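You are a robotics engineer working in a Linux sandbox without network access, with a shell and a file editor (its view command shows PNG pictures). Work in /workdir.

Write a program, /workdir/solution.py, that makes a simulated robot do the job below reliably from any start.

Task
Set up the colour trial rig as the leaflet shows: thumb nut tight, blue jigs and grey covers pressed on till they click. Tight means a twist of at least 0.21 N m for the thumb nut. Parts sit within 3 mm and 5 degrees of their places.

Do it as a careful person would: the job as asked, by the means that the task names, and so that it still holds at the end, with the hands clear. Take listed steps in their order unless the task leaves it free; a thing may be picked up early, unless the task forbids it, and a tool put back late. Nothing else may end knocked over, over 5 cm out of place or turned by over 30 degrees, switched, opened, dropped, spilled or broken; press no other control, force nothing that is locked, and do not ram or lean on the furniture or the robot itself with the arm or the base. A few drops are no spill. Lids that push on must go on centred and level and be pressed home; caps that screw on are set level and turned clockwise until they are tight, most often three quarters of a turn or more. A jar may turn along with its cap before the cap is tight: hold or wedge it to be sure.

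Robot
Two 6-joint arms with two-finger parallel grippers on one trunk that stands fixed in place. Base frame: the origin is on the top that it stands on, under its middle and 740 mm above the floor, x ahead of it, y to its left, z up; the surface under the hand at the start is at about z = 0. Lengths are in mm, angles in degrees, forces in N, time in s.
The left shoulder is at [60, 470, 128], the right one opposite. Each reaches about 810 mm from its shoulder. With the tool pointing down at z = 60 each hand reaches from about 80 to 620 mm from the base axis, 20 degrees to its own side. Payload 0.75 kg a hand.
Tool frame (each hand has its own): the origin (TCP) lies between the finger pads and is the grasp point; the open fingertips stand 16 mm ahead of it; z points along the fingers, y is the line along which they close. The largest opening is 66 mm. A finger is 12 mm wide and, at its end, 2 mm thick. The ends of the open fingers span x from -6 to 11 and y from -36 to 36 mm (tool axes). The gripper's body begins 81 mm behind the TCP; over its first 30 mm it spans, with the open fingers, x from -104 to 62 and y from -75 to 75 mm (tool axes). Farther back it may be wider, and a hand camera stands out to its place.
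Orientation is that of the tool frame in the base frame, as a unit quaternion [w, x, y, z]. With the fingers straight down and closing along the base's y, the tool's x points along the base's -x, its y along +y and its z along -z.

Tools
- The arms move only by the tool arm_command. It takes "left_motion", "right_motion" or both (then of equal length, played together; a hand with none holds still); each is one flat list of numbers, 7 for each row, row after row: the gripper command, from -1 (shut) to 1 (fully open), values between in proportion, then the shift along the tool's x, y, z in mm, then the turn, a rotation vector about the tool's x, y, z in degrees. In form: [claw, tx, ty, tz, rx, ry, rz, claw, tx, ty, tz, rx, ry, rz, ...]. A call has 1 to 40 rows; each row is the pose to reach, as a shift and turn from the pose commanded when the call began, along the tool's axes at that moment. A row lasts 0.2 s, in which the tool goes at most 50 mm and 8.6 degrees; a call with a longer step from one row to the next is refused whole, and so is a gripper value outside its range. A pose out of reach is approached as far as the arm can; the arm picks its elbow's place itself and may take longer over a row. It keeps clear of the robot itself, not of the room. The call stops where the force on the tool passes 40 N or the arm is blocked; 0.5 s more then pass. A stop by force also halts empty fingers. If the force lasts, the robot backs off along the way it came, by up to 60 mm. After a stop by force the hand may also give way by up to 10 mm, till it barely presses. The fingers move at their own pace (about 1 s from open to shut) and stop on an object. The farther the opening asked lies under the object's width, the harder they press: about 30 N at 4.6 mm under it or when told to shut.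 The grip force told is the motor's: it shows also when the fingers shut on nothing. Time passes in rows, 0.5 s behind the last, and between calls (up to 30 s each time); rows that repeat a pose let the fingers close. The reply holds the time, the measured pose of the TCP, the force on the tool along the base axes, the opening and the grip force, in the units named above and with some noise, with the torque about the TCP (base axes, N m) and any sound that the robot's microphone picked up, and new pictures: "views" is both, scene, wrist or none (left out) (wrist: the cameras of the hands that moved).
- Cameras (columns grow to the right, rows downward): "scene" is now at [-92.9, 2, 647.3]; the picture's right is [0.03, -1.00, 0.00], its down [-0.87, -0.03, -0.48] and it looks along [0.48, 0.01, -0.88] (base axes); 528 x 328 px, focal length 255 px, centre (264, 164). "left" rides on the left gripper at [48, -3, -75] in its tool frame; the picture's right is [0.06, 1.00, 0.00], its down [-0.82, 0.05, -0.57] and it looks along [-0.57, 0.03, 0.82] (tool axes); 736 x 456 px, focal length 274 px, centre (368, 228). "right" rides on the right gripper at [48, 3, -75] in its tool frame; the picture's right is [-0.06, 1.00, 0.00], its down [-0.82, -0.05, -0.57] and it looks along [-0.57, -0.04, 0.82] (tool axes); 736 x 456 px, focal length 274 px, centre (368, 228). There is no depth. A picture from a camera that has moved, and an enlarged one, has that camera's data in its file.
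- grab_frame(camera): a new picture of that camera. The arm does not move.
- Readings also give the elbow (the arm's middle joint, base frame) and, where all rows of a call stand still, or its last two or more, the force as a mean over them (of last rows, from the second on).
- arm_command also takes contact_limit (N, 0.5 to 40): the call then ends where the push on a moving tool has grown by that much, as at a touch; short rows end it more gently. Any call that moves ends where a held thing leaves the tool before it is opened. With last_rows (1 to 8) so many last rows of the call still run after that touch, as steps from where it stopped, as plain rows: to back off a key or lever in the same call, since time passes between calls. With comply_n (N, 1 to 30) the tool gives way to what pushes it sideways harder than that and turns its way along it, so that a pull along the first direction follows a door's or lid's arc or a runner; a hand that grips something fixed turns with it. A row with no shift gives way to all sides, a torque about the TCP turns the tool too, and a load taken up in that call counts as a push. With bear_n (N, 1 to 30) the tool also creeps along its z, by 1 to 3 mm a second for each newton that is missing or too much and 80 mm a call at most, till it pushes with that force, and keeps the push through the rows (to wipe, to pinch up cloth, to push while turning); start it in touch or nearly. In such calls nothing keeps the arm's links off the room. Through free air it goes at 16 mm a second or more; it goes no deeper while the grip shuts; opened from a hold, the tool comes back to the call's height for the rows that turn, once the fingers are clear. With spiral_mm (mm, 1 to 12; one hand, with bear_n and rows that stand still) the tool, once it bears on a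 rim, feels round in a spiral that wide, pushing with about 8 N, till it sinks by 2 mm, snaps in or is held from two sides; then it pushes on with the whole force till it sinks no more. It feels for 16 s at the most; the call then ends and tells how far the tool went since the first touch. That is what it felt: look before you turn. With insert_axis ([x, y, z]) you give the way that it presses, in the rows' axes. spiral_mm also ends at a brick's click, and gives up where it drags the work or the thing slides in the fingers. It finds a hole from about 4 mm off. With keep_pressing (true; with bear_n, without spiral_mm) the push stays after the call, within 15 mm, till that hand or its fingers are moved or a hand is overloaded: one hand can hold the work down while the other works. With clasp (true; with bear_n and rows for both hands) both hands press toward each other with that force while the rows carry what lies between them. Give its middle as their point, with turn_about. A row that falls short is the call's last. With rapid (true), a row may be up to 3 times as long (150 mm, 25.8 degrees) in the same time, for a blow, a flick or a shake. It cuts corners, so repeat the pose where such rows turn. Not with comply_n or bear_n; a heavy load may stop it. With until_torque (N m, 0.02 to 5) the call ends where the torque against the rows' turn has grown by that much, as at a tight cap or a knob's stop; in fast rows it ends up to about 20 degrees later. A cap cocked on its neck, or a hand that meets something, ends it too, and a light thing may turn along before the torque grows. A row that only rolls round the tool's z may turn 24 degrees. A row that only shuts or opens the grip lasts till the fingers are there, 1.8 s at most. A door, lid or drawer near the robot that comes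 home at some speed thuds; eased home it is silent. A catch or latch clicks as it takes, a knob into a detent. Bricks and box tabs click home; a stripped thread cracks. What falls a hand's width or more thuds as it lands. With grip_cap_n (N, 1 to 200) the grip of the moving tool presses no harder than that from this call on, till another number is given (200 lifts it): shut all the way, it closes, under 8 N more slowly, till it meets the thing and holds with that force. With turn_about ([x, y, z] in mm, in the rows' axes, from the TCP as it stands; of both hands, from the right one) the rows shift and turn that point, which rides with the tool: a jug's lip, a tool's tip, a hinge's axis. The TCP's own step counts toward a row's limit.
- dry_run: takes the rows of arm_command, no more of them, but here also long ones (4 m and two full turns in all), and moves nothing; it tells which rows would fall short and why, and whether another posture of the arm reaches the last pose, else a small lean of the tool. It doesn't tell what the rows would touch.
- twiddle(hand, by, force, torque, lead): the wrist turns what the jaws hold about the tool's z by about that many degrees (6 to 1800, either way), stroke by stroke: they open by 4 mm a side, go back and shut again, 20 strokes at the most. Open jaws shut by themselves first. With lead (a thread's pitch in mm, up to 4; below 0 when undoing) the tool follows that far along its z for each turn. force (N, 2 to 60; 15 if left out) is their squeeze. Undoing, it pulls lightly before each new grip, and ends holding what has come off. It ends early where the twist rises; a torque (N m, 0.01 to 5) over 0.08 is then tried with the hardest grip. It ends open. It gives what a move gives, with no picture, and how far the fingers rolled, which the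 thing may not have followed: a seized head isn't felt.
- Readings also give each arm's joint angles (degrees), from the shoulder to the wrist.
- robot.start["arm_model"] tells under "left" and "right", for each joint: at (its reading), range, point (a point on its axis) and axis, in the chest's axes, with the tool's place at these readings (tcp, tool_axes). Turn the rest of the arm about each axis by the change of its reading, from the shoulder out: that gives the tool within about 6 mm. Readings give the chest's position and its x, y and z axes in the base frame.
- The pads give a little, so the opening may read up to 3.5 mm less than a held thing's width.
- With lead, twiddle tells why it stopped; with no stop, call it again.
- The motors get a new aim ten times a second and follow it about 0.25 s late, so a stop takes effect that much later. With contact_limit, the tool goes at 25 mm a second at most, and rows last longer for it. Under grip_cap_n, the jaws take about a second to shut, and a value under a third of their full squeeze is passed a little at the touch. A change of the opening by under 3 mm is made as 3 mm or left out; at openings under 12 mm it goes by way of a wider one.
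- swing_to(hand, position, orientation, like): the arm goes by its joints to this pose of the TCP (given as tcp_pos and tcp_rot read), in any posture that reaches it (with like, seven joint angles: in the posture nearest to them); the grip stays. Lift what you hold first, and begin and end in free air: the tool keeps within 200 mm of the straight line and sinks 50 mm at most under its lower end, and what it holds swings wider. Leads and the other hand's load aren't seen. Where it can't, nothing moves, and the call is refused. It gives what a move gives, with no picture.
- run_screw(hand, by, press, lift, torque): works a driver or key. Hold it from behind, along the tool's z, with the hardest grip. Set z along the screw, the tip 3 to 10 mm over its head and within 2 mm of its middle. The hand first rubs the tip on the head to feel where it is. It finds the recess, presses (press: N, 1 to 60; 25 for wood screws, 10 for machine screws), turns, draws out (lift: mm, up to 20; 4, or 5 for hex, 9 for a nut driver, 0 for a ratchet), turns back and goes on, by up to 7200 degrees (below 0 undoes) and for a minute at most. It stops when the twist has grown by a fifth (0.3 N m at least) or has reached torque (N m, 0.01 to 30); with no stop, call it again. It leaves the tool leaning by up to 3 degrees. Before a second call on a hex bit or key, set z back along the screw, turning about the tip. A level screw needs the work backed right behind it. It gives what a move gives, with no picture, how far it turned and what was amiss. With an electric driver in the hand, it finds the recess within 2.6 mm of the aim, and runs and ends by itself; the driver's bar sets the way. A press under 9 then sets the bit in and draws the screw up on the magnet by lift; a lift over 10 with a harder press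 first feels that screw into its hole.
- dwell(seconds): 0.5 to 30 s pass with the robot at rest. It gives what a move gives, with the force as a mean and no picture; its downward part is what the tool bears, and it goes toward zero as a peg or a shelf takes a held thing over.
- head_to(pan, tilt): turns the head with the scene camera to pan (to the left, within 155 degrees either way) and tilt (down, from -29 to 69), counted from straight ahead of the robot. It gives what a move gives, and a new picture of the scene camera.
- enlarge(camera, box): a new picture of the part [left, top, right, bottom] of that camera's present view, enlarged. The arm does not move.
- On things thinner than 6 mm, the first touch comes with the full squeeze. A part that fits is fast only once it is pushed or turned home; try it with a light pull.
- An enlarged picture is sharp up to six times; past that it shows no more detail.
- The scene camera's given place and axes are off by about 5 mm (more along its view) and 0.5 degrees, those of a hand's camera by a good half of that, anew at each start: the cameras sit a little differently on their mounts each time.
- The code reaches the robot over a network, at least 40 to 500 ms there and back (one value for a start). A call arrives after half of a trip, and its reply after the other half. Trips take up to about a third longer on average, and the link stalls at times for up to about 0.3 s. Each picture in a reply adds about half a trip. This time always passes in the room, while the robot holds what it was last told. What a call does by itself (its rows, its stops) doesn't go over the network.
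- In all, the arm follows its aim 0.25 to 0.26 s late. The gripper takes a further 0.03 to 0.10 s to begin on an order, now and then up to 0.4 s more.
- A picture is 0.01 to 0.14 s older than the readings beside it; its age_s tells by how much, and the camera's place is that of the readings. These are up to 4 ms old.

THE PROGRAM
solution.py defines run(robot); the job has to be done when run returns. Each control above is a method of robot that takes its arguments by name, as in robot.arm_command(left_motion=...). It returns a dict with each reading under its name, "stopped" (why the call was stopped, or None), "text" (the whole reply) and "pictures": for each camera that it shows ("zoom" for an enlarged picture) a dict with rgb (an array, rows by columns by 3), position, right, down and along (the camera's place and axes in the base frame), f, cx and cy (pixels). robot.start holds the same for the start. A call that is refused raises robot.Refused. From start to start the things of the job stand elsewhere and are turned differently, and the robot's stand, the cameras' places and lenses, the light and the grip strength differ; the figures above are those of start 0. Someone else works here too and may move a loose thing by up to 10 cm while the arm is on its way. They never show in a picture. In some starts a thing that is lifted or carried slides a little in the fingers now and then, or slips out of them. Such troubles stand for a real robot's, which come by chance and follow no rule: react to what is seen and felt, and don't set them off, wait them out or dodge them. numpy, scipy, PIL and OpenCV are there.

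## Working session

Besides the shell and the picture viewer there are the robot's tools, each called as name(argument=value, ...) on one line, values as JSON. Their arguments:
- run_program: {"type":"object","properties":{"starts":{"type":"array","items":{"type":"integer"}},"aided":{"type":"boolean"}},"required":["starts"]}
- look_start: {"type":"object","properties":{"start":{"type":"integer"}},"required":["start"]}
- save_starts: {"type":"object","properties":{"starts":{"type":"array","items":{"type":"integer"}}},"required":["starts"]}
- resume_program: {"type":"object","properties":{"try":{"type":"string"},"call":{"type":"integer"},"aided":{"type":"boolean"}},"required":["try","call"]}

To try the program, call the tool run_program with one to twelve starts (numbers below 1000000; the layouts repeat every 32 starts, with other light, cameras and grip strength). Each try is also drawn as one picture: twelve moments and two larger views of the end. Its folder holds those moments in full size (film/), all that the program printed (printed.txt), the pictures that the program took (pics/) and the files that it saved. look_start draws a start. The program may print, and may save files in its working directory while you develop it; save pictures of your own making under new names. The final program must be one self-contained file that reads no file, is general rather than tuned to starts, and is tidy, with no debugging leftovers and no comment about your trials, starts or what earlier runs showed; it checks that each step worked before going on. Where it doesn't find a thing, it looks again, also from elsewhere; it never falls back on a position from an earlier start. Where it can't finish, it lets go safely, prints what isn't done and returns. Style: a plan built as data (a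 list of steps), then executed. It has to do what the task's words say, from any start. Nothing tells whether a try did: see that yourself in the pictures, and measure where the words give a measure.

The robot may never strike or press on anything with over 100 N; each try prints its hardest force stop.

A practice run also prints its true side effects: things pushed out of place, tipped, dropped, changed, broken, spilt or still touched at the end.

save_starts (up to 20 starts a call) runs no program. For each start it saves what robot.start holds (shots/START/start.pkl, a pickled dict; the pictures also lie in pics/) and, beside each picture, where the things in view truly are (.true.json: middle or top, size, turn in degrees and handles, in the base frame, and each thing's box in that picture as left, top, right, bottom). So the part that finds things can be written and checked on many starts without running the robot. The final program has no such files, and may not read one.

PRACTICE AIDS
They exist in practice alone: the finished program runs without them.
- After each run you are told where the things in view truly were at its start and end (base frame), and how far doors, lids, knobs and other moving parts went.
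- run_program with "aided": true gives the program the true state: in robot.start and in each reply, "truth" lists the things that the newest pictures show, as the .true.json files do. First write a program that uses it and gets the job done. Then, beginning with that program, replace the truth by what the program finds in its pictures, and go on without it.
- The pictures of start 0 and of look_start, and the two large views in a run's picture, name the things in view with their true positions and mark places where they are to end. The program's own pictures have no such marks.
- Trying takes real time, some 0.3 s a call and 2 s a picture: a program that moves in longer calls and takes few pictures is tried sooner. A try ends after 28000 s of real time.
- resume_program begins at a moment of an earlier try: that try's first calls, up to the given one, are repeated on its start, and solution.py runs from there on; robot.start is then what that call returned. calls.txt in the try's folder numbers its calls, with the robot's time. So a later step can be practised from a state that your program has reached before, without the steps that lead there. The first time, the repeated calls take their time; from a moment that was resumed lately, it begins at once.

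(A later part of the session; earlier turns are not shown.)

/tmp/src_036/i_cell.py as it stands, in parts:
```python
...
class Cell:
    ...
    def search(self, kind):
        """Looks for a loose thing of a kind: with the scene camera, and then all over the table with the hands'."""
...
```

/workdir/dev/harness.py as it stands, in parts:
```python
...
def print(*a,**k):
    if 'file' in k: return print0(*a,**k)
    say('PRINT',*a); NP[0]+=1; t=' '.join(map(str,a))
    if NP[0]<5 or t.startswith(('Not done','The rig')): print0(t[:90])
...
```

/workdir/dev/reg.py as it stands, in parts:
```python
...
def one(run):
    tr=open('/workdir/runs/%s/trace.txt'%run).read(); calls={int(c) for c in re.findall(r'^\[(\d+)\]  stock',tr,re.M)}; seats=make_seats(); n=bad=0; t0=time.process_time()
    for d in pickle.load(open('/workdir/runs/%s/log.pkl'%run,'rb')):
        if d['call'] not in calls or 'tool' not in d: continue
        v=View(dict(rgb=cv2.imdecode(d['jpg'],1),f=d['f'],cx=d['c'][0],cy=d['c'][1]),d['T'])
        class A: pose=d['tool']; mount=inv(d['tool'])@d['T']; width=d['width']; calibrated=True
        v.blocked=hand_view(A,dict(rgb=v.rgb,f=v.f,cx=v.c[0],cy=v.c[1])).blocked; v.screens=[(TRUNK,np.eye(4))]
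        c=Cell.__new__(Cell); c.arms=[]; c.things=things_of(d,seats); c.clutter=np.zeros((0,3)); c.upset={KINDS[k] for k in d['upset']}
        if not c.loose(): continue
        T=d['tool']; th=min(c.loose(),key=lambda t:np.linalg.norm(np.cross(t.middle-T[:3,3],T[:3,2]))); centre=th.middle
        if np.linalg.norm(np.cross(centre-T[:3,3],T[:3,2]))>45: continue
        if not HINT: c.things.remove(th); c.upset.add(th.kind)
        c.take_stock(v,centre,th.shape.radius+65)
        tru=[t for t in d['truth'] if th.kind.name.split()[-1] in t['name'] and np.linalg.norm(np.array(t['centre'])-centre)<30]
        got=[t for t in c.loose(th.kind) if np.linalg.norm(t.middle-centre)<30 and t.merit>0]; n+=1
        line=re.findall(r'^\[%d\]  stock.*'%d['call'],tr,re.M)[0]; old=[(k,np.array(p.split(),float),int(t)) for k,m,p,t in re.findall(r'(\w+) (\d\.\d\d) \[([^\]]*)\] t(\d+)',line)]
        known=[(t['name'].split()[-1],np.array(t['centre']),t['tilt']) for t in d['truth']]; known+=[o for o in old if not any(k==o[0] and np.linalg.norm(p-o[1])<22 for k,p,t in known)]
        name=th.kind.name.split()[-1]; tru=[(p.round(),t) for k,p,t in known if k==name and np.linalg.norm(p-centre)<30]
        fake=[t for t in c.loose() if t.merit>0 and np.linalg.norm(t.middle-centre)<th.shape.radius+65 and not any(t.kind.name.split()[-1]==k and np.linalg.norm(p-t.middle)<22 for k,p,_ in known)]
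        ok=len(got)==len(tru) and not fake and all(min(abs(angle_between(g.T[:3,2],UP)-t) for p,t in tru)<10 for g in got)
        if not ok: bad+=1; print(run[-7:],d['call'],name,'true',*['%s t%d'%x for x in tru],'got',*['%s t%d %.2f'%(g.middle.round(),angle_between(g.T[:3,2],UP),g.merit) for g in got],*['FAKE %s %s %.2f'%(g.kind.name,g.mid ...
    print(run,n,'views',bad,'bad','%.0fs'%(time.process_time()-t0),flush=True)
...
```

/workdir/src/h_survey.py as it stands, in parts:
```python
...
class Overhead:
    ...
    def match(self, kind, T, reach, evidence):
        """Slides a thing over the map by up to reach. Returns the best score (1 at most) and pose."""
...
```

run_program(starts=[33,34,40,41,42,43,44,45,46,47,48,49], aided=true)

```text
start 33: the program ran to its end; ended at 5042 s after 1774 calls; force stops 2, the hardest at 49 N; side effects: none; picture: runs/036_start33/film.png
truly, at the start (base frame, mm): drive wheel middle [174.0, 94.0, 12.0], turned 66.0 degrees; spray shield middle [371.0, 257.0, 10.0], turned -13.0 degrees; wheel spindle middle [189.0, 417.0, 41.0], turned 73.0 degrees; drip cone middle [493.0, 71.0, 10.0], turned 10.0 degrees; wheel spindle middle [168.0, 296.0, 41.0], turned -95.0 degrees; drip cone middle [311.0, -317.0, 10.0], turned -45.0 degrees; wheel spindle middle [463.0, 425.0, 41.0], turned -96.0 degrees; drip cone middle [223.0, -73.0, 10.0], turned -78.0 degrees; wheel spindle middle [642.0, 338.0, 41.0], turned -105.0 degrees; drip cone middle [144.0, -311.0, 10.0], turned 108.0 degrees; thumb nut middle [500.0, -62.0, 8.0], turned -51.0 degrees; trial jig middle [506.0, -385.0, 8.0], turned -86.0 degrees; primed cover middle [256.0, -426.0, 12.0], turned -41.0 degrees; trial jig middle [282.0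, -154.0, 8.0], turned -161.0 degrees; primed cover middle [346.0, -444.0, 12.0], turned -136.0 degrees; trial jig middle [569.0, -308.0, 8.0], turned -64.0 degrees
truly, at the end (base frame, mm): spray shield middle [338.0, 20.0, 65.0], turned 0.0 degrees; drip cone middle [381.0, 63.0, 68.0], turned -6.0 degrees; wheel spindle middle [380.0, 63.0, 71.0], turned -65.0 degrees; drip cone middle [381.0, -22.0, 68.0], turned -15.0 degrees; drip cone middle [296.0, 62.0, 68.0], turned -4.0 degrees; wheel spindle middle [380.0, -23.0, 71.0], turned -135.0 degrees; drip cone middle [295.0, -22.0, 68.0], turned 107.0 degrees; thumb nut middle [338.0, 20.0, 82.0], turned -65.0 degrees; trial jig middle [295.0, -22.0, 130.0], turned -90.0 degrees; primed cover middle [380.0, -23.0, 168.0], turned -89.0 degrees; trial jig middle [296.0, 62.0, 130.0], turned -90.0 degrees; primed cover middle [380.0, 63.0, 168.0], turned -90.0 degrees; trial jig middle [380.0, -23.0, 130.0], turned -89.0 degrees; primed cover middle [296.0, 62.0, 168.0], turned -91.0 degrees; trial jig middle [380.0, 63.0, 130.0], turned -90.0 degrees; primed cover middle [132.0, -638.0, 36.0], turned -159.0 degrees
Could not put on the far left cover: the primed cover was missed.
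Could not put on the far right cover: no primed cover could be taken up.
Could not put on the far right cover: the right arm stopped: stopped in row 6 (right hand)
Could not put on the far right cover: no primed cover could be taken up.
Not done: put on the near right cover; press home the near right cover; straighten the nea

start 34: the program ran to its end; ended at 3095 s after 1076 calls; force stops 0; side effects: none; picture: runs/036_start34/film.png
truly, at the start (base frame, mm): drive wheel middle [236.0, 179.0, 12.0], turned 91.0 degrees; spray shield middle [392.0, 212.0, 10.0], turned -102.0 degrees; wheel spindle middle [596.0, 423.0, 41.0], turned -98.0 degrees; drip cone middle [498.0, 32.0, 10.0], turned -161.0 degrees; wheel spindle middle [190.0, 272.0, 41.0], turned 20.0 degrees; drip cone middle [442.0, -79.0, 10.0], turned -18.0 degrees; wheel spindle middle [446.0, 357.0, 41.0], turned 107.0 degrees; drip cone middle [196.0, -194.0, 10.0], turned 69.0 degrees; wheel spindle middle [166.0, 370.0, 41.0], turned 91.0 degrees; drip cone middle [573.0, -261.0, 10.0], turned -67.0 degrees; thumb nut middle [183.0, 89.0, 8.0], turned 69.0 degrees; trial jig middle [541.0, -348.0, 8.0], turned -3.0 degrees; primed cover middle [110.0, -228.0, 12.0], turned -16.0 degrees; trial jig middle [419.0, -144.0, 14.0], turned -79.0 degrees; primed cover middle [299.0, -338.0, 12.0], turned 63.0 degrees; trial jig middle [414.0, -304.0, 14.0], turned 115.0 degrees
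truly, at the end (base frame, mm): spray shield middle [338.0, 20.0, 65.0], turned -180.0 degrees; wheel spindle middle [380.0, -23.0, 71.0], turned -160.0 degrees; drip cone middle [380.0, 62.0, 68.0], turned -161.0 degrees; drip cone middle [295.0, -22.0, 68.0], turned 43.0 degrees; wheel spindle middle [380.0, 62.0, 71.0], turned 64.0 degrees; drip cone middle [381.0, -23.0, 68.0], turned 69.0 degrees; drip cone middle [295.0, 62.0, 68.0], turned -22.0 degrees; thumb nut middle [338.0, 20.0, 82.0], turned 88.0 degrees; trial jig middle [295.0, 63.0, 130.0], turned -89.0 degrees; primed cover middle [81.0, -691.0, 15.0], turned 114.0 degrees; trial jig middle [380.0, -23.0, 130.0], turned -90.0 degrees; primed cover middle [380.0, -23.0, 168.0], turned 90.0 degrees; trial jig middle [380.0, 62.0, 130.0], turned -90.0 degrees; primed cover middle [380.0, 62.0, 168.0], turned -90.0 degrees; trial jig middle [296.0, -22.0, 130.0], turned -90.0 degrees; primed cover middle [295.0, 63.0, 168.0], turned -89.0 degrees
Could not turn the far left jig: the far left jig was missed.
Could not put on the near right cover: no primed cover could be taken up.
Could not put on the near right cover: no primed cover could be taken up.
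Could not put on the near right cover: no primed cover could be taken up.
Not done: put on the near right cover; press home the near right cover; straighten the nea

start 40: the program ran to its end; ended at 3033 s after 1183 calls; force stops 0; side effects: none; picture: runs/036_start40/film.png
truly, at the start (base frame, mm): drive wheel middle [208.0, 62.0, 12.0], turned 63.0 degrees; spray shield middle [434.0, 157.0, 10.0], turned -90.0 degrees; wheel spindle middle [486.0, -7.0, 41.0], turned 45.0 degrees; drip cone middle [502.0, -99.0, 10.0], turned 80.0 degrees; wheel spindle middle [92.0, 62.0, 41.0], turned 44.0 degrees; drip cone middle [191.0, -78.0, 10.0], turned -48.0 degrees; wheel spindle middle [110.0, 243.0, 41.0], turned -177.0 degrees; drip cone middle [379.0, -507.0, 10.0], turned 95.0 degrees; wheel spindle middle [213.0, 285.0, 41.0], turned -144.0 degrees; drip cone middle [312.0, 113.0, 10.0], turned 170.0 degrees; thumb nut middle [440.0, -130.0, 8.0], turned -87.0 degrees; trial jig middle [386.0, -205.0, 10.0], turned -94.0 degrees; primed cover middle [272.0, -351.0, 12.0], turned -76.0 degrees; trial jig middle [411.0, -291.0, 12.0], turned 5.0 degrees; primed cover middle [379.0, -399.0, 12.0], turned -101.0 degrees; trial jig middle [533.0, -358.0, 14.0], turned -97.0 degrees
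truly, at the end (base frame, mm): drive wheel middle [338.0, -80.0, 42.0], turned 49.0 degrees; spray shield middle [338.0, -80.0, 65.0], turned -90.0 degrees; drip cone middle [296.0, -38.0, 68.0], turned 89.0 degrees; wheel spindle middle [380.0, -38.0, 71.0], turned 17.0 degrees; drip cone middle [380.0, -38.0, 68.0], turned -78.0 degrees; wheel spindle middle [295.0, -38.0, 71.0], turned -162.0 degrees; wheel spindle middle [296.0, -122.0, 71.0], turned 174.0 degrees; drip cone middle [296.0, -122.0, 68.0], turned 168.0 degrees; thumb nut middle [338.0, -80.0, 82.0], turned -83.0 degrees; trial jig middle [380.0, -123.0, 130.0], turned -90.0 degrees; primed cover middle [380.0, -38.0, 168.0], turned 90.0 degrees; trial jig middle [295.0, -38.0, 130.0], turned -91.0 degrees; primed cover middle [380.0, -123.0, 168.0], turned -91.0 degrees; trial jig middle [380.0, -38.0, 130.0], turned -90.0 degrees; primed cover middle [296.0, -122.0, 168.0], turned 90.0 degrees; trial jig middle [296.0, -122.0, 130.0], turned -90.0 degrees
Could not put on the far right spindle: the right arm stopped: stopped in row 6 (right han
Could not put on the near right jig: the right arm stopped: stopped in row 5 (right hand):
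Could not put on the far left cover: no primed cover could be taken up.
Could not put on the far right cover: the right arm stopped: stopped in row 14 (right hand
The rig is set up.

start 41: the program ran to its end; ended at 1943 s after 878 calls; force stops 0; side effects: none; picture: runs/036_start41/film.png
truly, at the start (base frame, mm): drive wheel middle [160.0, 32.0, 12.0], turned -39.0 degrees; spray shield middle [434.0, 219.0, 10.0], turned -84.0 degrees; wheel spindle middle [297.0, 174.0, 41.0], turned -95.0 degrees; drip cone middle [595.0, -246.0, 10.0], turned 130.0 degrees; wheel spindle middle [145.0, 142.0, 41.0], turned -172.0 degrees; drip cone middle [489.0, -88.0, 10.0], turned -174.0 degrees; wheel spindle middle [293.0, 253.0, 41.0], turned -46.0 degrees; drip cone middle [458.0, 41.0, 10.0], turned 167.0 degrees; wheel spindle middle [638.0, 317.0, 41.0], turned 124.0 degrees; drip cone middle [174.0, -160.0, 10.0], turned 170.0 degrees; thumb nut middle [215.0, 141.0, 8.0], turned 53.0 degrees; trial jig middle [450.0, -378.0, 8.0], turned 89.0 degrees; primed cover middle [277.0, -118.0, 12.0], turned 126.0 degrees; trial jig middle [469.0, -242.0, 18.0], turned 76.0 degrees; primed cover middle [323.0, -300.0, 12.0], turned -80.0 degrees; trial jig middle [328.0, -131.0, 10.0], turned 131.0 degrees
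truly, at the end (base frame, mm): spray shield middle [338.0, 20.0, 65.0], turned -90.0 degrees; wheel spindle middle [380.0, -23.0, 71.0], turned -109.0 degrees; drip cone middle [380.0, -22.0, 68.0], turned 177.0 degrees; wheel spindle middle [381.0, 63.0, 71.0], turned -136.0 degrees; drip cone middle [296.0, 63.0, 68.0], turned -158.0 degrees; drip cone middle [295.0, -22.0, 68.0], turned -133.0 degrees; drip cone middle [381.0, 63.0, 68.0], turned -160.0 degrees; thumb nut middle [338.0, 20.0, 82.0], turned 74.0 degrees; trial jig middle [381.0, 63.0, 130.0], turned -91.0 degrees; primed cover middle [295.0, -23.0, 168.0], turned -91.0 degrees; trial jig middle [380.0, -23.0, 130.0], turned -91.0 degrees; primed cover middle [380.0, -23.0, 168.0], turned -91.0 degrees; trial jig middle [295.0, -23.0, 130.0], turned -91.0 degrees; primed cover middle [381.0, 63.0, 168.0], turned 90.0 degrees; trial jig middle [295.0, 63.0, 130.0], turned -91.0 degrees; primed cover middle [295.0, 63.0, 168.0], turned 89.0 degrees
The rig is set up.

start 42: the program ran to its end; ended at 1891 s after 835 calls; force stops 1, the hardest at 40 N; side effects: changer leaflet was pushed out of place; picture: runs/036_start42/film.png
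truly, at the start (base frame, mm): drive wheel middle [109.0, -62.0, 12.0], turned -112.0 degrees; spray shield middle [445.0, 146.0, 10.0], turned -93.0 degrees; wheel spindle middle [120.0, 333.0, 41.0], turned -115.0 degrees; drip cone middle [502.0, -114.0, 10.0], turned -71.0 degrees; wheel spindle middle [287.0, 92.0, 41.0], turned -179.0 degrees; drip cone middle [157.0, -165.0, 10.0], turned -154.0 degrees; wheel spindle middle [349.0, 312.0, 41.0], turned 6.0 degrees; drip cone middle [362.0, -335.0, 10.0], turned 89.0 degrees; wheel spindle middle [583.0, 235.0, 41.0], turned -164.0 degrees; drip cone middle [254.0, -233.0, 10.0], turned 52.0 degrees; thumb nut middle [482.0, -14.0, 8.0], turned 23.0 degrees; trial jig middle [243.0, -479.0, 8.0], turned 32.0 degrees; primed cover middle [212.0, -60.0, 12.0], turned 128.0 degrees; trial jig middle [522.0, -539.0, 8.0], turned 118.0 degrees; primed cover middle [208.0, -561.0, 12.0], turned 74.0 degrees; trial jig middle [575.0, -402.0, 8.0], turned -112.0 degrees
truly, at the end (base frame, mm): spray shield middle [338.0, -80.0, 65.0], turned -90.0 degrees; wheel spindle middle [295.0, -123.0, 71.0], turned 68.0 degrees; drip cone middle [295.0, -122.0, 68.0], turned -56.0 degrees; drip cone middle [296.0, -38.0, 68.0], turned 119.0 degrees; thumb nut middle [338.0, -80.0, 82.0], turned 10.0 degrees; trial jig middle [296.0, -38.0, 130.0], turned -90.0 degrees; primed cover middle [295.0, -123.0, 168.0], turned 90.0 degrees; trial jig middle [381.0, -122.0, 130.0], turned -91.0 degrees; primed cover middle [296.0, -38.0, 168.0], turned -90.0 degrees; trial jig middle [295.0, -123.0, 130.0], turned -90.0 degrees; primed cover middle [380.0, -38.0, 168.0], turned -89.0 degrees; trial jig middle [380.0, -38.0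, 130.0], turned -90.0 degrees; primed cover middle [381.0, -122.0, 168.0], turned -91.0 degrees; side plate middle [277.0, 405.0, 22.0], turned -90.0 degrees; side plate middle [323.0, 405.0, 22.0], turned -90.0 degrees; white bonnet middle [113.0, -715.0, 30.0], turned 90.0 degrees
Could not put on the far right cover: the right arm stopped: stopped in row 4 (right hand)
Could not put on the far right cover: the right arm stopped: stopped in row 11 (right hand
The rig is set up.

start 43: the program ran to its end; ended at 2108 s after 951 calls; force stops 0; side effects: none; picture: runs/036_start43/film.png
truly, at the start (base frame, mm): drive wheel middle [93.0, 127.0, 12.0], turned 59.0 degrees; spray shield middle [421.0, 245.0, 10.0], turned -84.0 degrees; wheel spindle middle [178.0, 336.0, 41.0], turned 70.0 degrees; drip cone middle [475.0, -27.0, 10.0], turned 153.0 degrees; wheel spindle middle [224.0, 425.0, 41.0], turned -104.0 degrees; drip cone middle [503.0, -96.0, 10.0], turned -25.0 degrees; wheel spindle middle [359.0, 380.0, 41.0], turned -9.0 degrees; drip cone middle [174.0, -51.0, 10.0], turned 33.0 degrees; wheel spindle middle [616.0, 327.0, 41.0], turned 164.0 degrees; drip cone middle [343.0, -147.0, 10.0], turned 17.0 degrees; thumb nut middle [173.0, 230.0, 8.0], turned -131.0 degrees; trial jig middle [243.0, 75.0, 19.0], turned 179.0 degrees; primed cover middle [481.0, 55.0, 12.0], turned 16.0 degrees; trial jig middle [566.0, -259.0, 8.0], turned 59.0 degrees; primed cover middle [279.0, -267.0, 12.0], turned 170.0 degrees; trial jig middle [358.0, -202.0, 8.0], turned 70.0 degrees
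truly, at the end (base frame, mm): spray shield middle [338.0, 21.0, 65.0], turned -90.0 degrees; drip cone middle [296.0, -23.0, 68.0], turned 166.0 degrees; drip cone middle [296.0, 62.0, 68.0], turned -10.0 degrees; wheel spindle middle [381.0, -23.0, 71.0], turned 121.0 degrees; thumb nut middle [338.0, 20.0, 82.0], turned -129.0 degrees; trial jig middle [381.0, -23.0, 130.0], turned -89.0 degrees; primed cover middle [485.0, 57.0, 16.0], turned 17.0 degrees; trial jig middle [296.0, -22.0, 130.0], turned -89.0 degrees; primed cover middle [380.0, 62.0, 168.0], turned -90.0 degrees; trial jig middle [295.0, 62.0, 130.0], turned -91.0 degrees; primed cover middle [381.0, -23.0, 168.0], turned 91.0 degrees; trial jig middle [380.0, 62.0, 130.0], turned -90.0 degrees; primed cover middle [295.0, 62.0, 168.0], turned 89.0 degrees; side plate middle [277.0, 505.0, 22.0], turned -90.0 degrees; white bonnet middle [113.0, -615.0, 30.0], turned 90.0 degrees; side plate middle [323.0, 505.0, 22.0], turned -90.0 degrees
Could not make room round the base: the primed cover was missed.
Could not put on the near right cover: no way to take a primed cover.
Could not put on the near right cover: no way to take a primed cover.
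Could not put on the near right cover: no way to take a primed cover.
Not done: put on the near right cover; press home the near right cover; straighten the nea

start 44: the program ran to its end; ended at 2011 s after 872 calls; force stops 0; side effects: none; picture: runs/036_start44/film.png
truly, at the start (base frame, mm): drive wheel middle [267.0, 58.0, 12.0], turned 6.0 degrees; spray shield middle [443.0, 151.0, 10.0], turned -91.0 degrees; wheel spindle middle [155.0, 34.0, 41.0], turned -99.0 degrees; drip cone middle [466.0, -120.0, 10.0], turned -40.0 degrees; wheel spindle middle [129.0, 319.0, 41.0], turned 82.0 degrees; drip cone middle [488.0, -189.0, 10.0], turned 155.0 degrees; wheel spindle middle [139.0, 113.0, 41.0], turned 76.0 degrees; drip cone middle [627.0, -363.0, 10.0], turned 20.0 degrees; wheel spindle middle [275.0, 247.0, 41.0], turned 77.0 degrees; drip cone middle [75.0, -325.0, 10.0], turned 41.0 degrees; thumb nut middle [492.0, -38.0, 8.0], turned 141.0 degrees; trial jig middle [162.0, -283.0, 8.0], turned 159.0 degrees; primed cover middle [298.0, -542.0, 12.0], turned 10.0 degrees; trial jig middle [527.0, -496.0, 8.0], turned -159.0 degrees; primed cover middle [368.0, -242.0, 12.0], turned -167.0 degrees; trial jig middle [265.0, -283.0, 8.0], turned 14.0 degrees
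truly, at the end (base frame, mm): spray shield middle [339.0, -81.0, 65.0], turned -90.0 degrees; wheel spindle middle [380.0, -38.0, 71.0], turned -112.0 degrees; drip cone middle [295.0, -38.0, 68.0], turned -10.0 degrees; wheel spindle middle [295.0, -123.0, 71.0], turned -81.0 degrees; drip cone middle [380.0, -38.0, 68.0], turned -175.0 degrees; wheel spindle middle [295.0, -38.0, 71.0], turned 86.0 degrees; drip cone middle [296.0, -123.0, 68.0], turned -175.0 degrees; wheel spindle middle [380.0, -123.0, 71.0], turned 104.0 degrees; drip cone middle [380.0, -122.0, 68.0], turned -2.0 degrees; thumb nut middle [338.0, -80.0, 82.0], turned 143.0 degrees; trial jig middle [380.0, -38.0, 130.0], turned -90.0 degrees; primed cover middle [380.0, -123.0, 168.0], turned -89.0 degrees; trial jig middle [380.0, -123.0, 130.0], turned -89.0 degrees; primed cover middle [295.0, -123.0, 168.0], turned 91.0 degrees; trial jig middle [295.0, -38.0, 130.0], turned -90.0 degrees; primed cover middle [380.0, -38.0, 168.0], turned 90.0 degrees
Could not put on the far left cover: the primed cover was missed.
The rig is set up.

start 45: the program ran to its end; ended at 2240 s after 1085 calls; force stops 0; side effects: none; picture: runs/036_start45/film.png
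truly, at the start (base frame, mm): drive wheel middle [171.0, 37.0, 12.0], turned 88.0 degrees; spray shield middle [419.0, 138.0, 10.0], turned 83.0 degrees; wheel spindle middle [285.0, 201.0, 41.0], turned 89.0 degrees; drip cone middle [487.0, -117.0, 10.0], turned 54.0 degrees; wheel spindle middle [303.0, 280.0, 41.0], turned -26.0 degrees; drip cone middle [502.0, -199.0, 10.0], turned -148.0 degrees; wheel spindle middle [104.0, 217.0, 41.0], turned 157.0 degrees; drip cone middle [183.0, -208.0, 10.0], turned 132.0 degrees; wheel spindle middle [490.0, -10.0, 41.0], turned -118.0 degrees; drip cone middle [376.0, -567.0, 10.0], turned -132.0 degrees; thumb nut middle [442.0, 335.0, 8.0], turned -16.0 degrees; trial jig middle [247.0, -204.0, 8.0], turned 35.0 degrees; primed cover middle [182.0, -65.0, 12.0], turned -87.0 degrees; trial jig middle [243.0, -518.0, 8.0], turned -140.0 degrees; primed cover middle [367.0, -364.0, 12.0], turned -105.0 degrees; trial jig middle [570.0, -391.0, 8.0], turned 113.0 degrees
truly, at the end (base frame, mm): spray shield middle [339.0, -81.0, 65.0], turned 90.0 degrees; wheel spindle middle [380.0, -38.0, 71.0], turned 40.0 degrees; drip cone middle [296.0, -123.0, 68.0], turned 64.0 degrees; wheel spindle middle [296.0, -37.0, 71.0], turned -39.0 degrees; drip cone middle [381.0, -123.0, 68.0], turned -149.0 degrees; wheel spindle middle [296.0, -122.0, 71.0], turned -133.0 degrees; drip cone middle [296.0, -37.0, 68.0], turned 132.0 degrees; drip cone middle [380.0, -37.0, 68.0], turned -71.0 degrees; thumb nut middle [338.0, -80.0, 82.0], turned -27.0 degrees; trial jig middle [296.0, -122.0, 130.0], turned -89.0 degrees; primed cover middle [380.0, -38.0, 168.0], turned 91.0 degrees; trial jig middle [296.0, -37.0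, 130.0], turned -89.0 degrees; primed cover middle [296.0, -37.0, 168.0], turned -89.0 degrees; trial jig middle [381.0, -123.0, 130.0], turned -90.0 degrees; primed cover middle [381.0, -123.0, 168.0], turned 90.0 degrees; trial jig middle [380.0, -38.0, 130.0], turned -90.0 degrees
Could not put on the thumb nut: the left arm stopped: stopped in row 5 (left hand): the he
Could not put on the far left jig: the right arm stopped: stopped in row 5 (right hand): t
Could not put on the near left jig: the right arm stopped: out of reach.
Could not put on the far right jig: the right arm stopped: stopped in row 6 (right hand): 
The rig is set up.

start 46: the program ran to its end; ended at 1980 s after 821 calls; force stops 0; side effects: none; picture: runs/036_start46/film.png
truly, at the start (base frame, mm): drive wheel middle [79.0, 177.0, 12.0], turned -1.0 degrees; spray shield middle [438.0, 45.0, 10.0], turned -90.0 degrees; wheel spindle middle [246.0, 70.0, 41.0], turned 178.0 degrees; drip cone middle [498.0, -223.0, 10.0], turned 131.0 degrees; wheel spindle middle [579.0, 192.0, 41.0], turned 53.0 degrees; drip cone middle [244.0, -41.0, 10.0], turned 129.0 degrees; wheel spindle middle [597.0, 109.0, 41.0], turned 169.0 degrees; drip cone middle [266.0, -379.0, 10.0], turned -122.0 degrees; wheel spindle middle [302.0, 161.0, 41.0], turned 170.0 degrees; drip cone middle [542.0, -611.0, 10.0], turned 81.0 degrees; thumb nut middle [516.0, -155.0, 8.0], turned -126.0 degrees; trial jig middle [217.0, -588.0, 8.0], turned 128.0 degrees; primed cover middle [227.0, -271.0, 12.0], turned -23.0 degrees; trial jig middle [373.0, -249.0, 49.0], turned 114.0 degrees; primed cover middle [94.0, -316.0, 12.0], turned 176.0 degrees; trial jig middle [426.0, -614.0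, 8.0], turned 173.0 degrees
truly, at the end (base frame, mm): drive wheel middle [338.0, -180.0, 42.0], turned -77.0 degrees; spray shield middle [339.0, -179.0, 65.0], turned -90.0 degrees; wheel spindle middle [380.0, -138.0, 71.0], turned 146.0 degrees; drip cone middle [381.0, -138.0, 68.0], turned 148.0 degrees; wheel spindle middle [295.0, -223.0, 71.0], turned 7.0 degrees; drip cone middle [296.0, -223.0, 68.0], turned 118.0 degrees; wheel spindle middle [295.0, -138.0, 71.0], turned 123.0 degrees; drip cone middle [381.0, -222.0, 68.0], turned -106.0 degrees; wheel spindle middle [381.0, -222.0, 71.0], turned 142.0 degrees; drip cone middle [296.0, -138.0, 68.0], turned 156.0 degrees; thumb nut middle [338.0, -180.0, 82.0], turned -129.0 degrees; trial jig middle [295.0, -138.0, 130.0], turned -91.0 degrees; primed cover middle [295.0, -223.0, 168.0], turned 89.0 degrees; trial jig middle [380.0, -138.0, 130.0], turned -91.0 degrees; primed cover middle [381.0, -222.0, 168.0], turned -90.0 degrees; trial jig middle [381.0, -222.0, 130.0], turned -90.0 degrees
The rig is set up.

start 47: the program ran to its end; ended at 2389 s after 1064 calls; force stops 0; side effects: none; picture: runs/036_start47/film.png
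truly, at the start (base frame, mm): drive wheel middle [152.0, 114.0, 12.0], turned 100.0 degrees; spray shield middle [435.0, 230.0, 10.0], turned -90.0 degrees; wheel spindle middle [118.0, 246.0, 41.0], turned 5.0 degrees; drip cone middle [472.0, 65.0, 10.0], turned -89.0 degrees; wheel spindle middle [300.0, 168.0, 41.0], turned -90.0 degrees; drip cone middle [196.0, -5.0, 10.0], turned -52.0 degrees; wheel spindle middle [369.0, 375.0, 41.0], turned 179.0 degrees; drip cone middle [190.0, -69.0, 10.0], turned -6.0 degrees; wheel spindle middle [446.0, 414.0, 41.0], turned -144.0 degrees; drip cone middle [152.0, -197.0, 10.0], turned -5.0 degrees; thumb nut middle [253.0, 274.0, 8.0], turned -96.0 degrees; trial jig middle [354.0, -382.0, 8.0], turned -104.0 degrees; primed cover middle [319.0, -260.0, 12.0], turned -27.0 degrees; trial jig middle [596.0, -261.0, 8.0], turned -142.0 degrees; primed cover middle [109.0, -120.0, 12.0], turned -107.0 degrees; trial jig middle [437.0, -143.0, 14.0], turned -133.0 degrees
truly, at the end (base frame, mm): spray shield middle [338.0, 21.0, 65.0], turned -90.0 degrees; wheel spindle middle [381.0, -23.0, 71.0], turned 18.0 degrees; drip cone middle [380.0, 62.0, 68.0], turned -102.0 degrees; drip cone middle [295.0, 62.0, 68.0], turned -36.0 degrees; wheel spindle middle [380.0, 63.0, 71.0], turned 152.0 degrees; drip cone middle [381.0, -22.0, 68.0], turned -15.0 degrees; drip cone middle [296.0, -22.0, 68.0], turned -18.0 degrees; thumb nut middle [338.0, 20.0, 82.0], turned -107.0 degrees; trial jig middle [380.0, 63.0, 130.0], turned -91.0 degrees; primed cover middle [296.0, 62.0, 168.0], turned -91.0 degrees; trial jig middle [296.0, -22.0, 130.0], turned -92.0 degrees; primed cover middle [380.0, 63.0, 168.0],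 turned -91.0 degrees; trial jig middle [296.0, 62.0, 130.0], turned -90.0 degrees; primed cover middle [296.0, -22.0, 168.0], turned -92.0 degrees; trial jig middle [381.0, -23.0, 130.0], turned -90.0 degrees; primed cover middle [381.0, -23.0, 168.0], turned -90.0 degrees
Could not put on the far left cover: the right arm stopped: stopped in row 38 (right hand)
The rig is set up.

start 48: the program ran to its end; ended at 2163 s after 864 calls; force stops 1, the hardest at 49 N; side effects: none; picture: runs/036_start48/film.png
truly, at the start (base frame, mm): drive wheel middle [170.0, 236.0, 12.0], turned 54.0 degrees; spray shield middle [387.0, 205.0, 10.0], turned -97.0 degrees; wheel spindle middle [115.0, 103.0, 41.0], turned 53.0 degrees; drip cone middle [454.0, -37.0, 10.0], turned -109.0 degrees; wheel spindle middle [203.0, 371.0, 41.0], turned -113.0 degrees; drip cone middle [435.0, -141.0, 10.0], turned -46.0 degrees; wheel spindle middle [391.0, 347.0, 41.0], turned 134.0 degrees; drip cone middle [360.0, -140.0, 10.0], turned -28.0 degrees; wheel spindle middle [534.0, 302.0, 41.0], turned -29.0 degrees; drip cone middle [181.0, -340.0, 10.0], turned -127.0 degrees; thumb nut middle [212.0, 102.0, 8.0], turned -30.0 degrees; trial jig middle [358.0, -306.0, 12.0], turned -9.0 degrees; primed cover middle [56.0, -285.0, 12.0], turned -130.0 degrees; trial jig middle [277.0, -445.0, 8.0], turned 147.0 degrees; primed cover middle [151.0, -149.0, 12.0], turned -128.0 degrees; trial jig middle [306.0, -200.0, 8.0], turned -85.0 degrees
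truly, at the end (base frame, mm): spray shield middle [288.0, -30.0, 65.0], turned -90.0 degrees; wheel spindle middle [330.0, -72.0, 71.0], turned 23.0 degrees; drip cone middle [245.0, -73.0, 68.0], turned -91.0 degrees; wheel spindle middle [245.0, -73.0, 71.0], turned -127.0 degrees; drip cone middle [245.0, 12.0, 68.0], turned -34.0 degrees; drip cone middle [330.0, -72.0, 68.0], turned -111.0 degrees; thumb nut middle [288.0, -30.0, 82.0], turned -25.0 degrees; trial jig middle [330.0, -72.0, 130.0], turned -90.0 degrees; primed cover middle [245.0, 12.0, 168.0], turned -91.0 degrees; trial jig middle [245.0, 12.0, 130.0], turned -91.0 degrees; primed cover middle [330.0, 13.0, 168.0], turned -91.0 degrees; trial jig middle [330.0, 13.0, 130.0], turned -91.0 degrees; primed cover middle [245.0, -73.0, 168.0], turned -91.0 degrees; trial jig middle [245.0, -73.0, 130.0], turned -90.0 degrees; primed cover middle [330.0, -72.0, 168.0], turned -90.0 degrees; side plate middle [227.0, 455.0, 22.0], turned -90.0 degrees
Could not put on the far right cover: the right arm stopped: stopped in row 17 (right hand
Could not put on the near right cover: the left arm stopped: stopped in row 1 (left hand):
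The rig is set up.

start 49: the program ran to its end; ended at 1763 s after 828 calls; force stops 0; side effects: none; picture: runs/036_start49/film.png
truly, at the start (base frame, mm): drive wheel middle [87.0, 108.0, 12.0], turned -87.0 degrees; spray shield middle [382.0, 254.0, 10.0], turned -98.0 degrees; wheel spindle middle [236.0, 293.0, 41.0], turned 89.0 degrees; drip cone middle [311.0, -271.0, 10.0], turned -44.0 degrees; wheel spindle middle [179.0, 191.0, 41.0], turned -4.0 degrees; drip cone middle [417.0, -98.0, 10.0], turned 124.0 degrees; wheel spindle middle [514.0, 399.0, 41.0], turned 61.0 degrees; drip cone middle [76.0, -315.0, 10.0], turned -16.0 degrees; wheel spindle middle [388.0, 428.0, 41.0], turned 180.0 degrees; drip cone middle [188.0, -383.0, 10.0], turned 152.0 degrees; thumb nut middle [447.0, -14.0, 8.0], turned 61.0 degrees; trial jig middle [269.0, -119.0, 11.0], turned 111.0 degrees; primed cover middle [563.0, -324.0, 12.0], turned 4.0 degrees; trial jig middle [467.0, -243.0, 13.0], turned -9.0 degrees; primed cover middle [138.0, -100.0, 12.0], turned -139.0 degrees; trial jig middle [542.0, -423.0, 8.0], turned -172.0 degrees
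truly, at the end (base frame, mm): spray shield middle [287.0, 20.0, 65.0], turned -90.0 degrees; wheel spindle middle [330.0, -23.0, 71.0], turned 75.0 degrees; drip cone middle [245.0, 62.0, 68.0], turned -14.0 degrees; drip cone middle [331.0, 62.0, 68.0], turned 140.0 degrees; wheel spindle middle [330.0, 62.0, 71.0], turned 14.0 degrees; drip cone middle [245.0, -23.0, 68.0], turned -38.0 degrees; drip cone middle [330.0, -22.0, 68.0], turned -177.0 degrees; thumb nut middle [288.0, 20.0, 82.0], turned 82.0 degrees; trial jig middle [246.0, -23.0, 130.0], turned -88.0 degrees; primed cover middle [246.0, -23.0, 168.0], turned 92.0 degrees; trial jig middle [246.0, 63.0, 130.0], turned -89.0 degrees; primed cover middle [330.0, -23.0, 168.0], turned -91.0 degrees; trial jig middle [330.0, -23.0, 130.0], turned -91.0 degrees; primed cover middle [330.0, 62.0, 168.0], turned 89.0 degrees; trial jig middle [330.0, 62.0, 130.0], turned -90.0 degrees; primed cover middle [246.0, 63.0, 168.0], turned 92.0 degrees
The rig is set up.
```

```bash
cd /workdir; cat > dev/cv.sh <<'E'
#!/bin/bash
# cv.sh RUN FROMCALL TOCALL [regex for stock] [width]
python3 - "$@" <<'P'
import sys,re
run,a,b=sys.argv[1],int(sys.argv[2]),int(sys.argv[3]); pat=sys.argv[4] if len(sys.argv)>4 else 'cover'; W=int(sys.argv[5]) if len(sys.argv)>5 else 150
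for l in open('/workdir/runs/%s/trace.txt'%run):
    m=re.match(r'\[(\d+)\]',l)
    if not m or not a<=int(m[1])<=b: continue
    l=l.rstrip()
    if ' stock' in l: l=m[0]+' st '+'; '.join(re.sub(r'\s+',' ',p).replace('cover ','') for p in re.split(r'; |\ds ',l) if re.search(pat,p))
    elif 'MOVE' in l and ' to (' in l: continue
    elif 'MOVE' in l: l=l.split(' open')[0]
    elif not re.search('CARRY|PRINT|open 0|STEP put|gripfail',l): continue
    print(re.sub(r'\.\d\b','',l).replace('primed ','')[:W])
P
E
chmod +x dev/cv.sh; grep -n "PRINT" runs/036_start34/trace.txt | cut -c1-160; grep "STEP put_on.*cover" runs/036_start34/trace.txt | head -5
```

```text
464:[416] PRINT Could not turn the far left jig: the far left jig was missed.
976:[799] PRINT Could not put on the near right cover: no primed cover could be taken up.
1047:[861] PRINT Could not put on the near right cover: no primed cover could be taken up.
1124:[947] PRINT Could not put on the near right cover: no primed cover could be taken up.
1165:[1013] PRINT Could not put on the near right cover: no way to take a primed cover.
1179:[1033] PRINT Could not put on the near right cover: no way to take a primed cover.
1206:[1060] PRINT Could not put on the near right cover: no way to take a primed cover.
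1210:[1076] PRINT Not done: put on the near right cover; press home the near right cover; straighten the near right cover; check the far left cover; check the n
[628] STEP put_on far left cover cpu 95
[666] STEP put_on near left cover cpu 119
[715] STEP put_on far right cover cpu 147
[762] STEP put_on near right cover cpu 172
[815] STEP put_on near right cover cpu 308
```

```bash
cd /workdir; dev/cv.sh 036_start34 762 1076 | head -70; grep -m1 "^\[[0-9]*\]  stock" runs/036_start34/trace.txt | tr ';' '\n' | grep cover
```

```text
[762] STEP put_on near right cover cpu 172
[762] CARRY cover right grasp 10 (116 -209 12 | tilt 90 yaw -14) to (150 -180 8 | tilt 27 yaw 0)
[764] st 0.93 [ 108 -229 12] t90 d6
[768]   open 0 -> 28  31N moved [-0 -0 -1]
[777] st 0.00 [ 150 -179 16] t0 d0
[777] MOVE 0.1s cover [ 150. -179.   16.] right final cost 1 grasp 2
[779] st 0.00 [ 150 -179 16] t0 d0
[779] MOVE 0.1s cover [ 150. -179.   16.] right final cost 2 grasp 2
[781] st 0.61 [ 144 -178 19] t144 d6
[781] CARRY cover right grasp 81 (145 -187 32 | tilt 143 yaw 179) to (182 -135 19 | tilt 112 yaw -120)
[783] st 0.66 [ 149 -157 13] t90 d23
[783] CARRY cover right grasp 8 (148 -172 12 | tilt 90 yaw 176) to (167 -122 4 | tilt 22 yaw 30)
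[785] st 0.64 [ 142 -171 20] t107 d17
[785] CARRY cover right grasp 11 (139 -185 24 | tilt 106 yaw 167) to (185 -127 12 | tilt 90 yaw -90)
[787] st 0.66 [ 150 -151 13] t90 d23
[787] CARRY cover right grasp 8 (146 -165 12 | tilt 90 yaw 164) to (167 -122 4 | tilt 22 yaw 30)
[789] st 0.66 [ 141 -165 20] t106 d18
[789] CARRY cover right grasp 10 (135 -178 24 | tilt 106 yaw 156) to (136 -60 12 | tilt 90 yaw 60)
[791] st 0.63 [ 125 -183 14] t112 NEW GONE cover
[791] st 0.63 [ 125 -183 14] t112 d0
[791] CARRY cover right grasp 11 (117 -195 19 | tilt 112 yaw 146) to (165 -67 12 | tilt 90 yaw -90)
[793] st 0.61 [ 131 -185 15] t115 d5
[793] CARRY cover right grasp 78 (138 -173 21 | tilt 115 yaw -34) to (150 -52 21 | tilt 90 yaw 0)
[795] st 0.68 [ 138 -181 17] t135 d8
[795] CARRY cover right grasp 81 (143 -171 28 | tilt 134 yaw -34) to (164 -67 19 | tilt 112 yaw -90)
[797] st 0.63 [ 132 -184 15] t135 d6
[797] CARRY cover right grasp 78 (125 -193 25 | tilt 135 yaw 144) to (135 -67 19 | tilt 112 yaw 90)
[799] st 0.64 [ 115 -199 13] t90 d22
[799] PRINT Could not put on the near right cover: no cover could be taken up.
[815] st  GONE cover
[815] STEP put_on near right cover cpu 308
[828] st 
[830] st 
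[832] st 0.68 [ 449 -153 30] t24 NEW
[832] MOVE none
[835] st 0.61 [ 428 -151 24] t125 d22
[835] CARRY cover right grasp 78 (419 -140 32 | tilt 124 yaw 27) to (322 -175 19 | tilt 112 yaw 30)
[837] st 0.65 [ 423 -143 28] t73 d10
[837] CARRY cover right grasp 8 (418 -128 23 | tilt 72 yaw 25) to (335 -184 4 | tilt 22 yaw -60)
[839] st 0.70 [ 416 -117 27] t84 NEW GONE cover
[839] st 0.70 [ 416 -117 27] t84 d0
[839] CARRY cover right grasp 8 (411 -102 25 | tilt 84 yaw 19) to (335 -184 4 | tilt 22 yaw -60)
[841] st 0.61 [411 -85 31] t31 NEW GONE cover
[841] st 0.62 [412 -85 31] t31 d1
[841] MOVE none
[843] st 0.61 [364 -94 17] t91 NEW GONE cover
[843] st 0.61 [364 -94 17] t91 d0
[843] CARRY cover right grasp 8 (373 -81 17 | tilt 91 yaw -35) to (244 -164 4 | tilt 22 yaw 60)
[845] st 0.66 [370 -92 25] t72 d9
[845] CARRY cover right grasp 15 (379 -80 19 | tilt 71 yaw -38) to (114 -127 12 | tilt 90 yaw 90)
[847] st 0.64 [380 -91 28] t65 d11
[847] CARRY cover right grasp 8 (387 -79 21 | tilt 65 yaw -38) to (130 -121 4 | tilt 22 yaw 0)
[849] st 0.68 [391 -90 32] t78 d11
[849] CARRY cover right grasp 23 (401 -77 28 | tilt 78 yaw -39) to (256 -164 8 | tilt 27 yaw -60)
[851] st 0.62 [405 -97 18] t143 d21
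[851] CARRY cover right grasp 78 (411 -90 30 | tilt 143 yaw -39) to (135 -7 19 | tilt 112 yaw 90)
[853] st 0.65 [415 -91 13] t90 d12
[853] CARRY cover right grasp 8 (425 -79 12 | tilt 90 yaw -41) to (335 -184 4 | tilt 22 yaw -60)
[855] st 0.71 [413 -99 33] t87 d22
[855] CARRY cover right grasp 23 (425 -88 32 | tilt 86 yaw -49) to (183 -144 8 | tilt 27 yaw 60)
[857] st 0.70 [440 -95 36] t74 NEW GONE cover
[857] st 0.70 [440 -95 36] t74 d0
[857] CARRY cover right grasp 8 (451 -85 31 | tilt 73 yaw -50) to (335 -184 4 | tilt 22 yaw -60)
[859] st 0.64 [468 -83 13] t90 NEW GONE cover
[859] st 0.65 [468 -83 13] t90 d0
[859] CARRY cover right grasp 8 (481 -74 12 | tilt 90 yaw -57) to (335 -184 4 | tilt 22 yaw -60)
[861] st 0.00 [468 -83 13] t90 d0
[861] PRINT Could not put on the near right cover: no cover could be taken up.
[877] st 0.61 [ 129 -683 13] t90 NEW GONE cover
[877] STEP put_on near right cover cpu 592
 cover 0.84 [ 113 -219   13] t90 NEW
 cover 0.79 [ 197 -337   13] t90 NEW
 cover 0.83 [ 345 -170   15] t90 NEW
 cover 0.70 [ 297 -324   13] t90 NEW
```

```bash
cd /workdir; cat > dev/vs.py <<'E'
"""vs.py RUN:CALL ... -> /tmp/m1.png of the overlay pictures"""
import sys,glob,cv2,numpy as np,os
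ims=[]; run=None
for a in sys.argv[1:]:
    if ':' in a: run,a=a.split(':')
    for f in sorted(glob.glob('/workdir/runs/%s/v_%04d_*.jpg'%(run,int(a))))[:1]:
        im=cv2.imread(f); W=int(os.environ.get('W',490)); ims.append(cv2.resize(im,(W,W*456//736),interpolation=cv2.INTER_AREA))
C=int(os.environ.get('C',3)); ims+=[np.zeros_like(ims[0])]*(-len(ims)%C)
cv2.imwrite('/tmp/m1.png',np.vstack([np.hstack(ims[i:i+C]) for i in range(0,len(ims),C)]))
E
grep -E "^\[(76[89]|77[0-7])\]" runs/036_start34/trace.txt | cut -c1-140; ls runs/036_start34/v_07[67]*; python3 dev/vs.py 036_start34:769 772 777 779 783 839
```

```text
[768]   open 0.0 -> 28.4  31N moved [-0.2 -0.6 -1.3]
[769]  grip 0.72 n=159 change [ 0.6 -0.5 -0.8 -0.4 -0.8 -0.1]
[770]   r n=4 to [ 110.1 -232.6   40.6] err [-0.7  0.1 -2. ] 0.4deg F [-1.  0. -5.] Mz 0.01 w 28.4 
[771]   r n=21 to [ 152.2 -176.1   46.6] err [-0.   0.9  0.5] 0.5deg F [0. 0. 3.] Mz 0.03 w 28.4 
[772]  grip 0.76 n=160 change [-0.1  0.2  0.4 -0.5  0.2 -0.6]
[773]   r n=3 to [ 152.2 -176.1   37.5] err [0.3 0.2 0.1] 0.5deg F [0. 1. 3.] Mz -0.03 w 28.4 
[774]   r n=4 to [ 152.2 -176.1   31. ] err [0.3 0.1 0.2] 0.2deg F [0. 0. 2.] Mz -0.04 w 28.4 
[775]   open 38.0 -> 38.3  0N moved [ 0.2 -0.6 -1.2]
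[776]   r n=7 to [ 152.8 -127.4   64.5] err [ 1.2  0.8 -1.5] 0.2deg F [-2. -9.  1.] Mz -0.02 w 38.6 
[777]  stock 8.4s cover 0.00 [ 150 -179   16] t0 d0.0
[777] MOVE 0.1s primed cover [ 150. -179.   16.] right final cost 1.7 grasp 2 open 39.2 39.2 [ 81.  -5. 125. -11.  60.  86.] [ 61.  25.  56.
runs/036_start34/v_0762_sight.jpg
runs/036_start34/v_0764_stock.jpg
runs/036_start34/v_0769_grip.jpg
runs/036_start34/v_0772_grip.jpg
runs/036_start34/v_0777_stock.jpg
runs/036_start34/v_0779_stock.jpg
```

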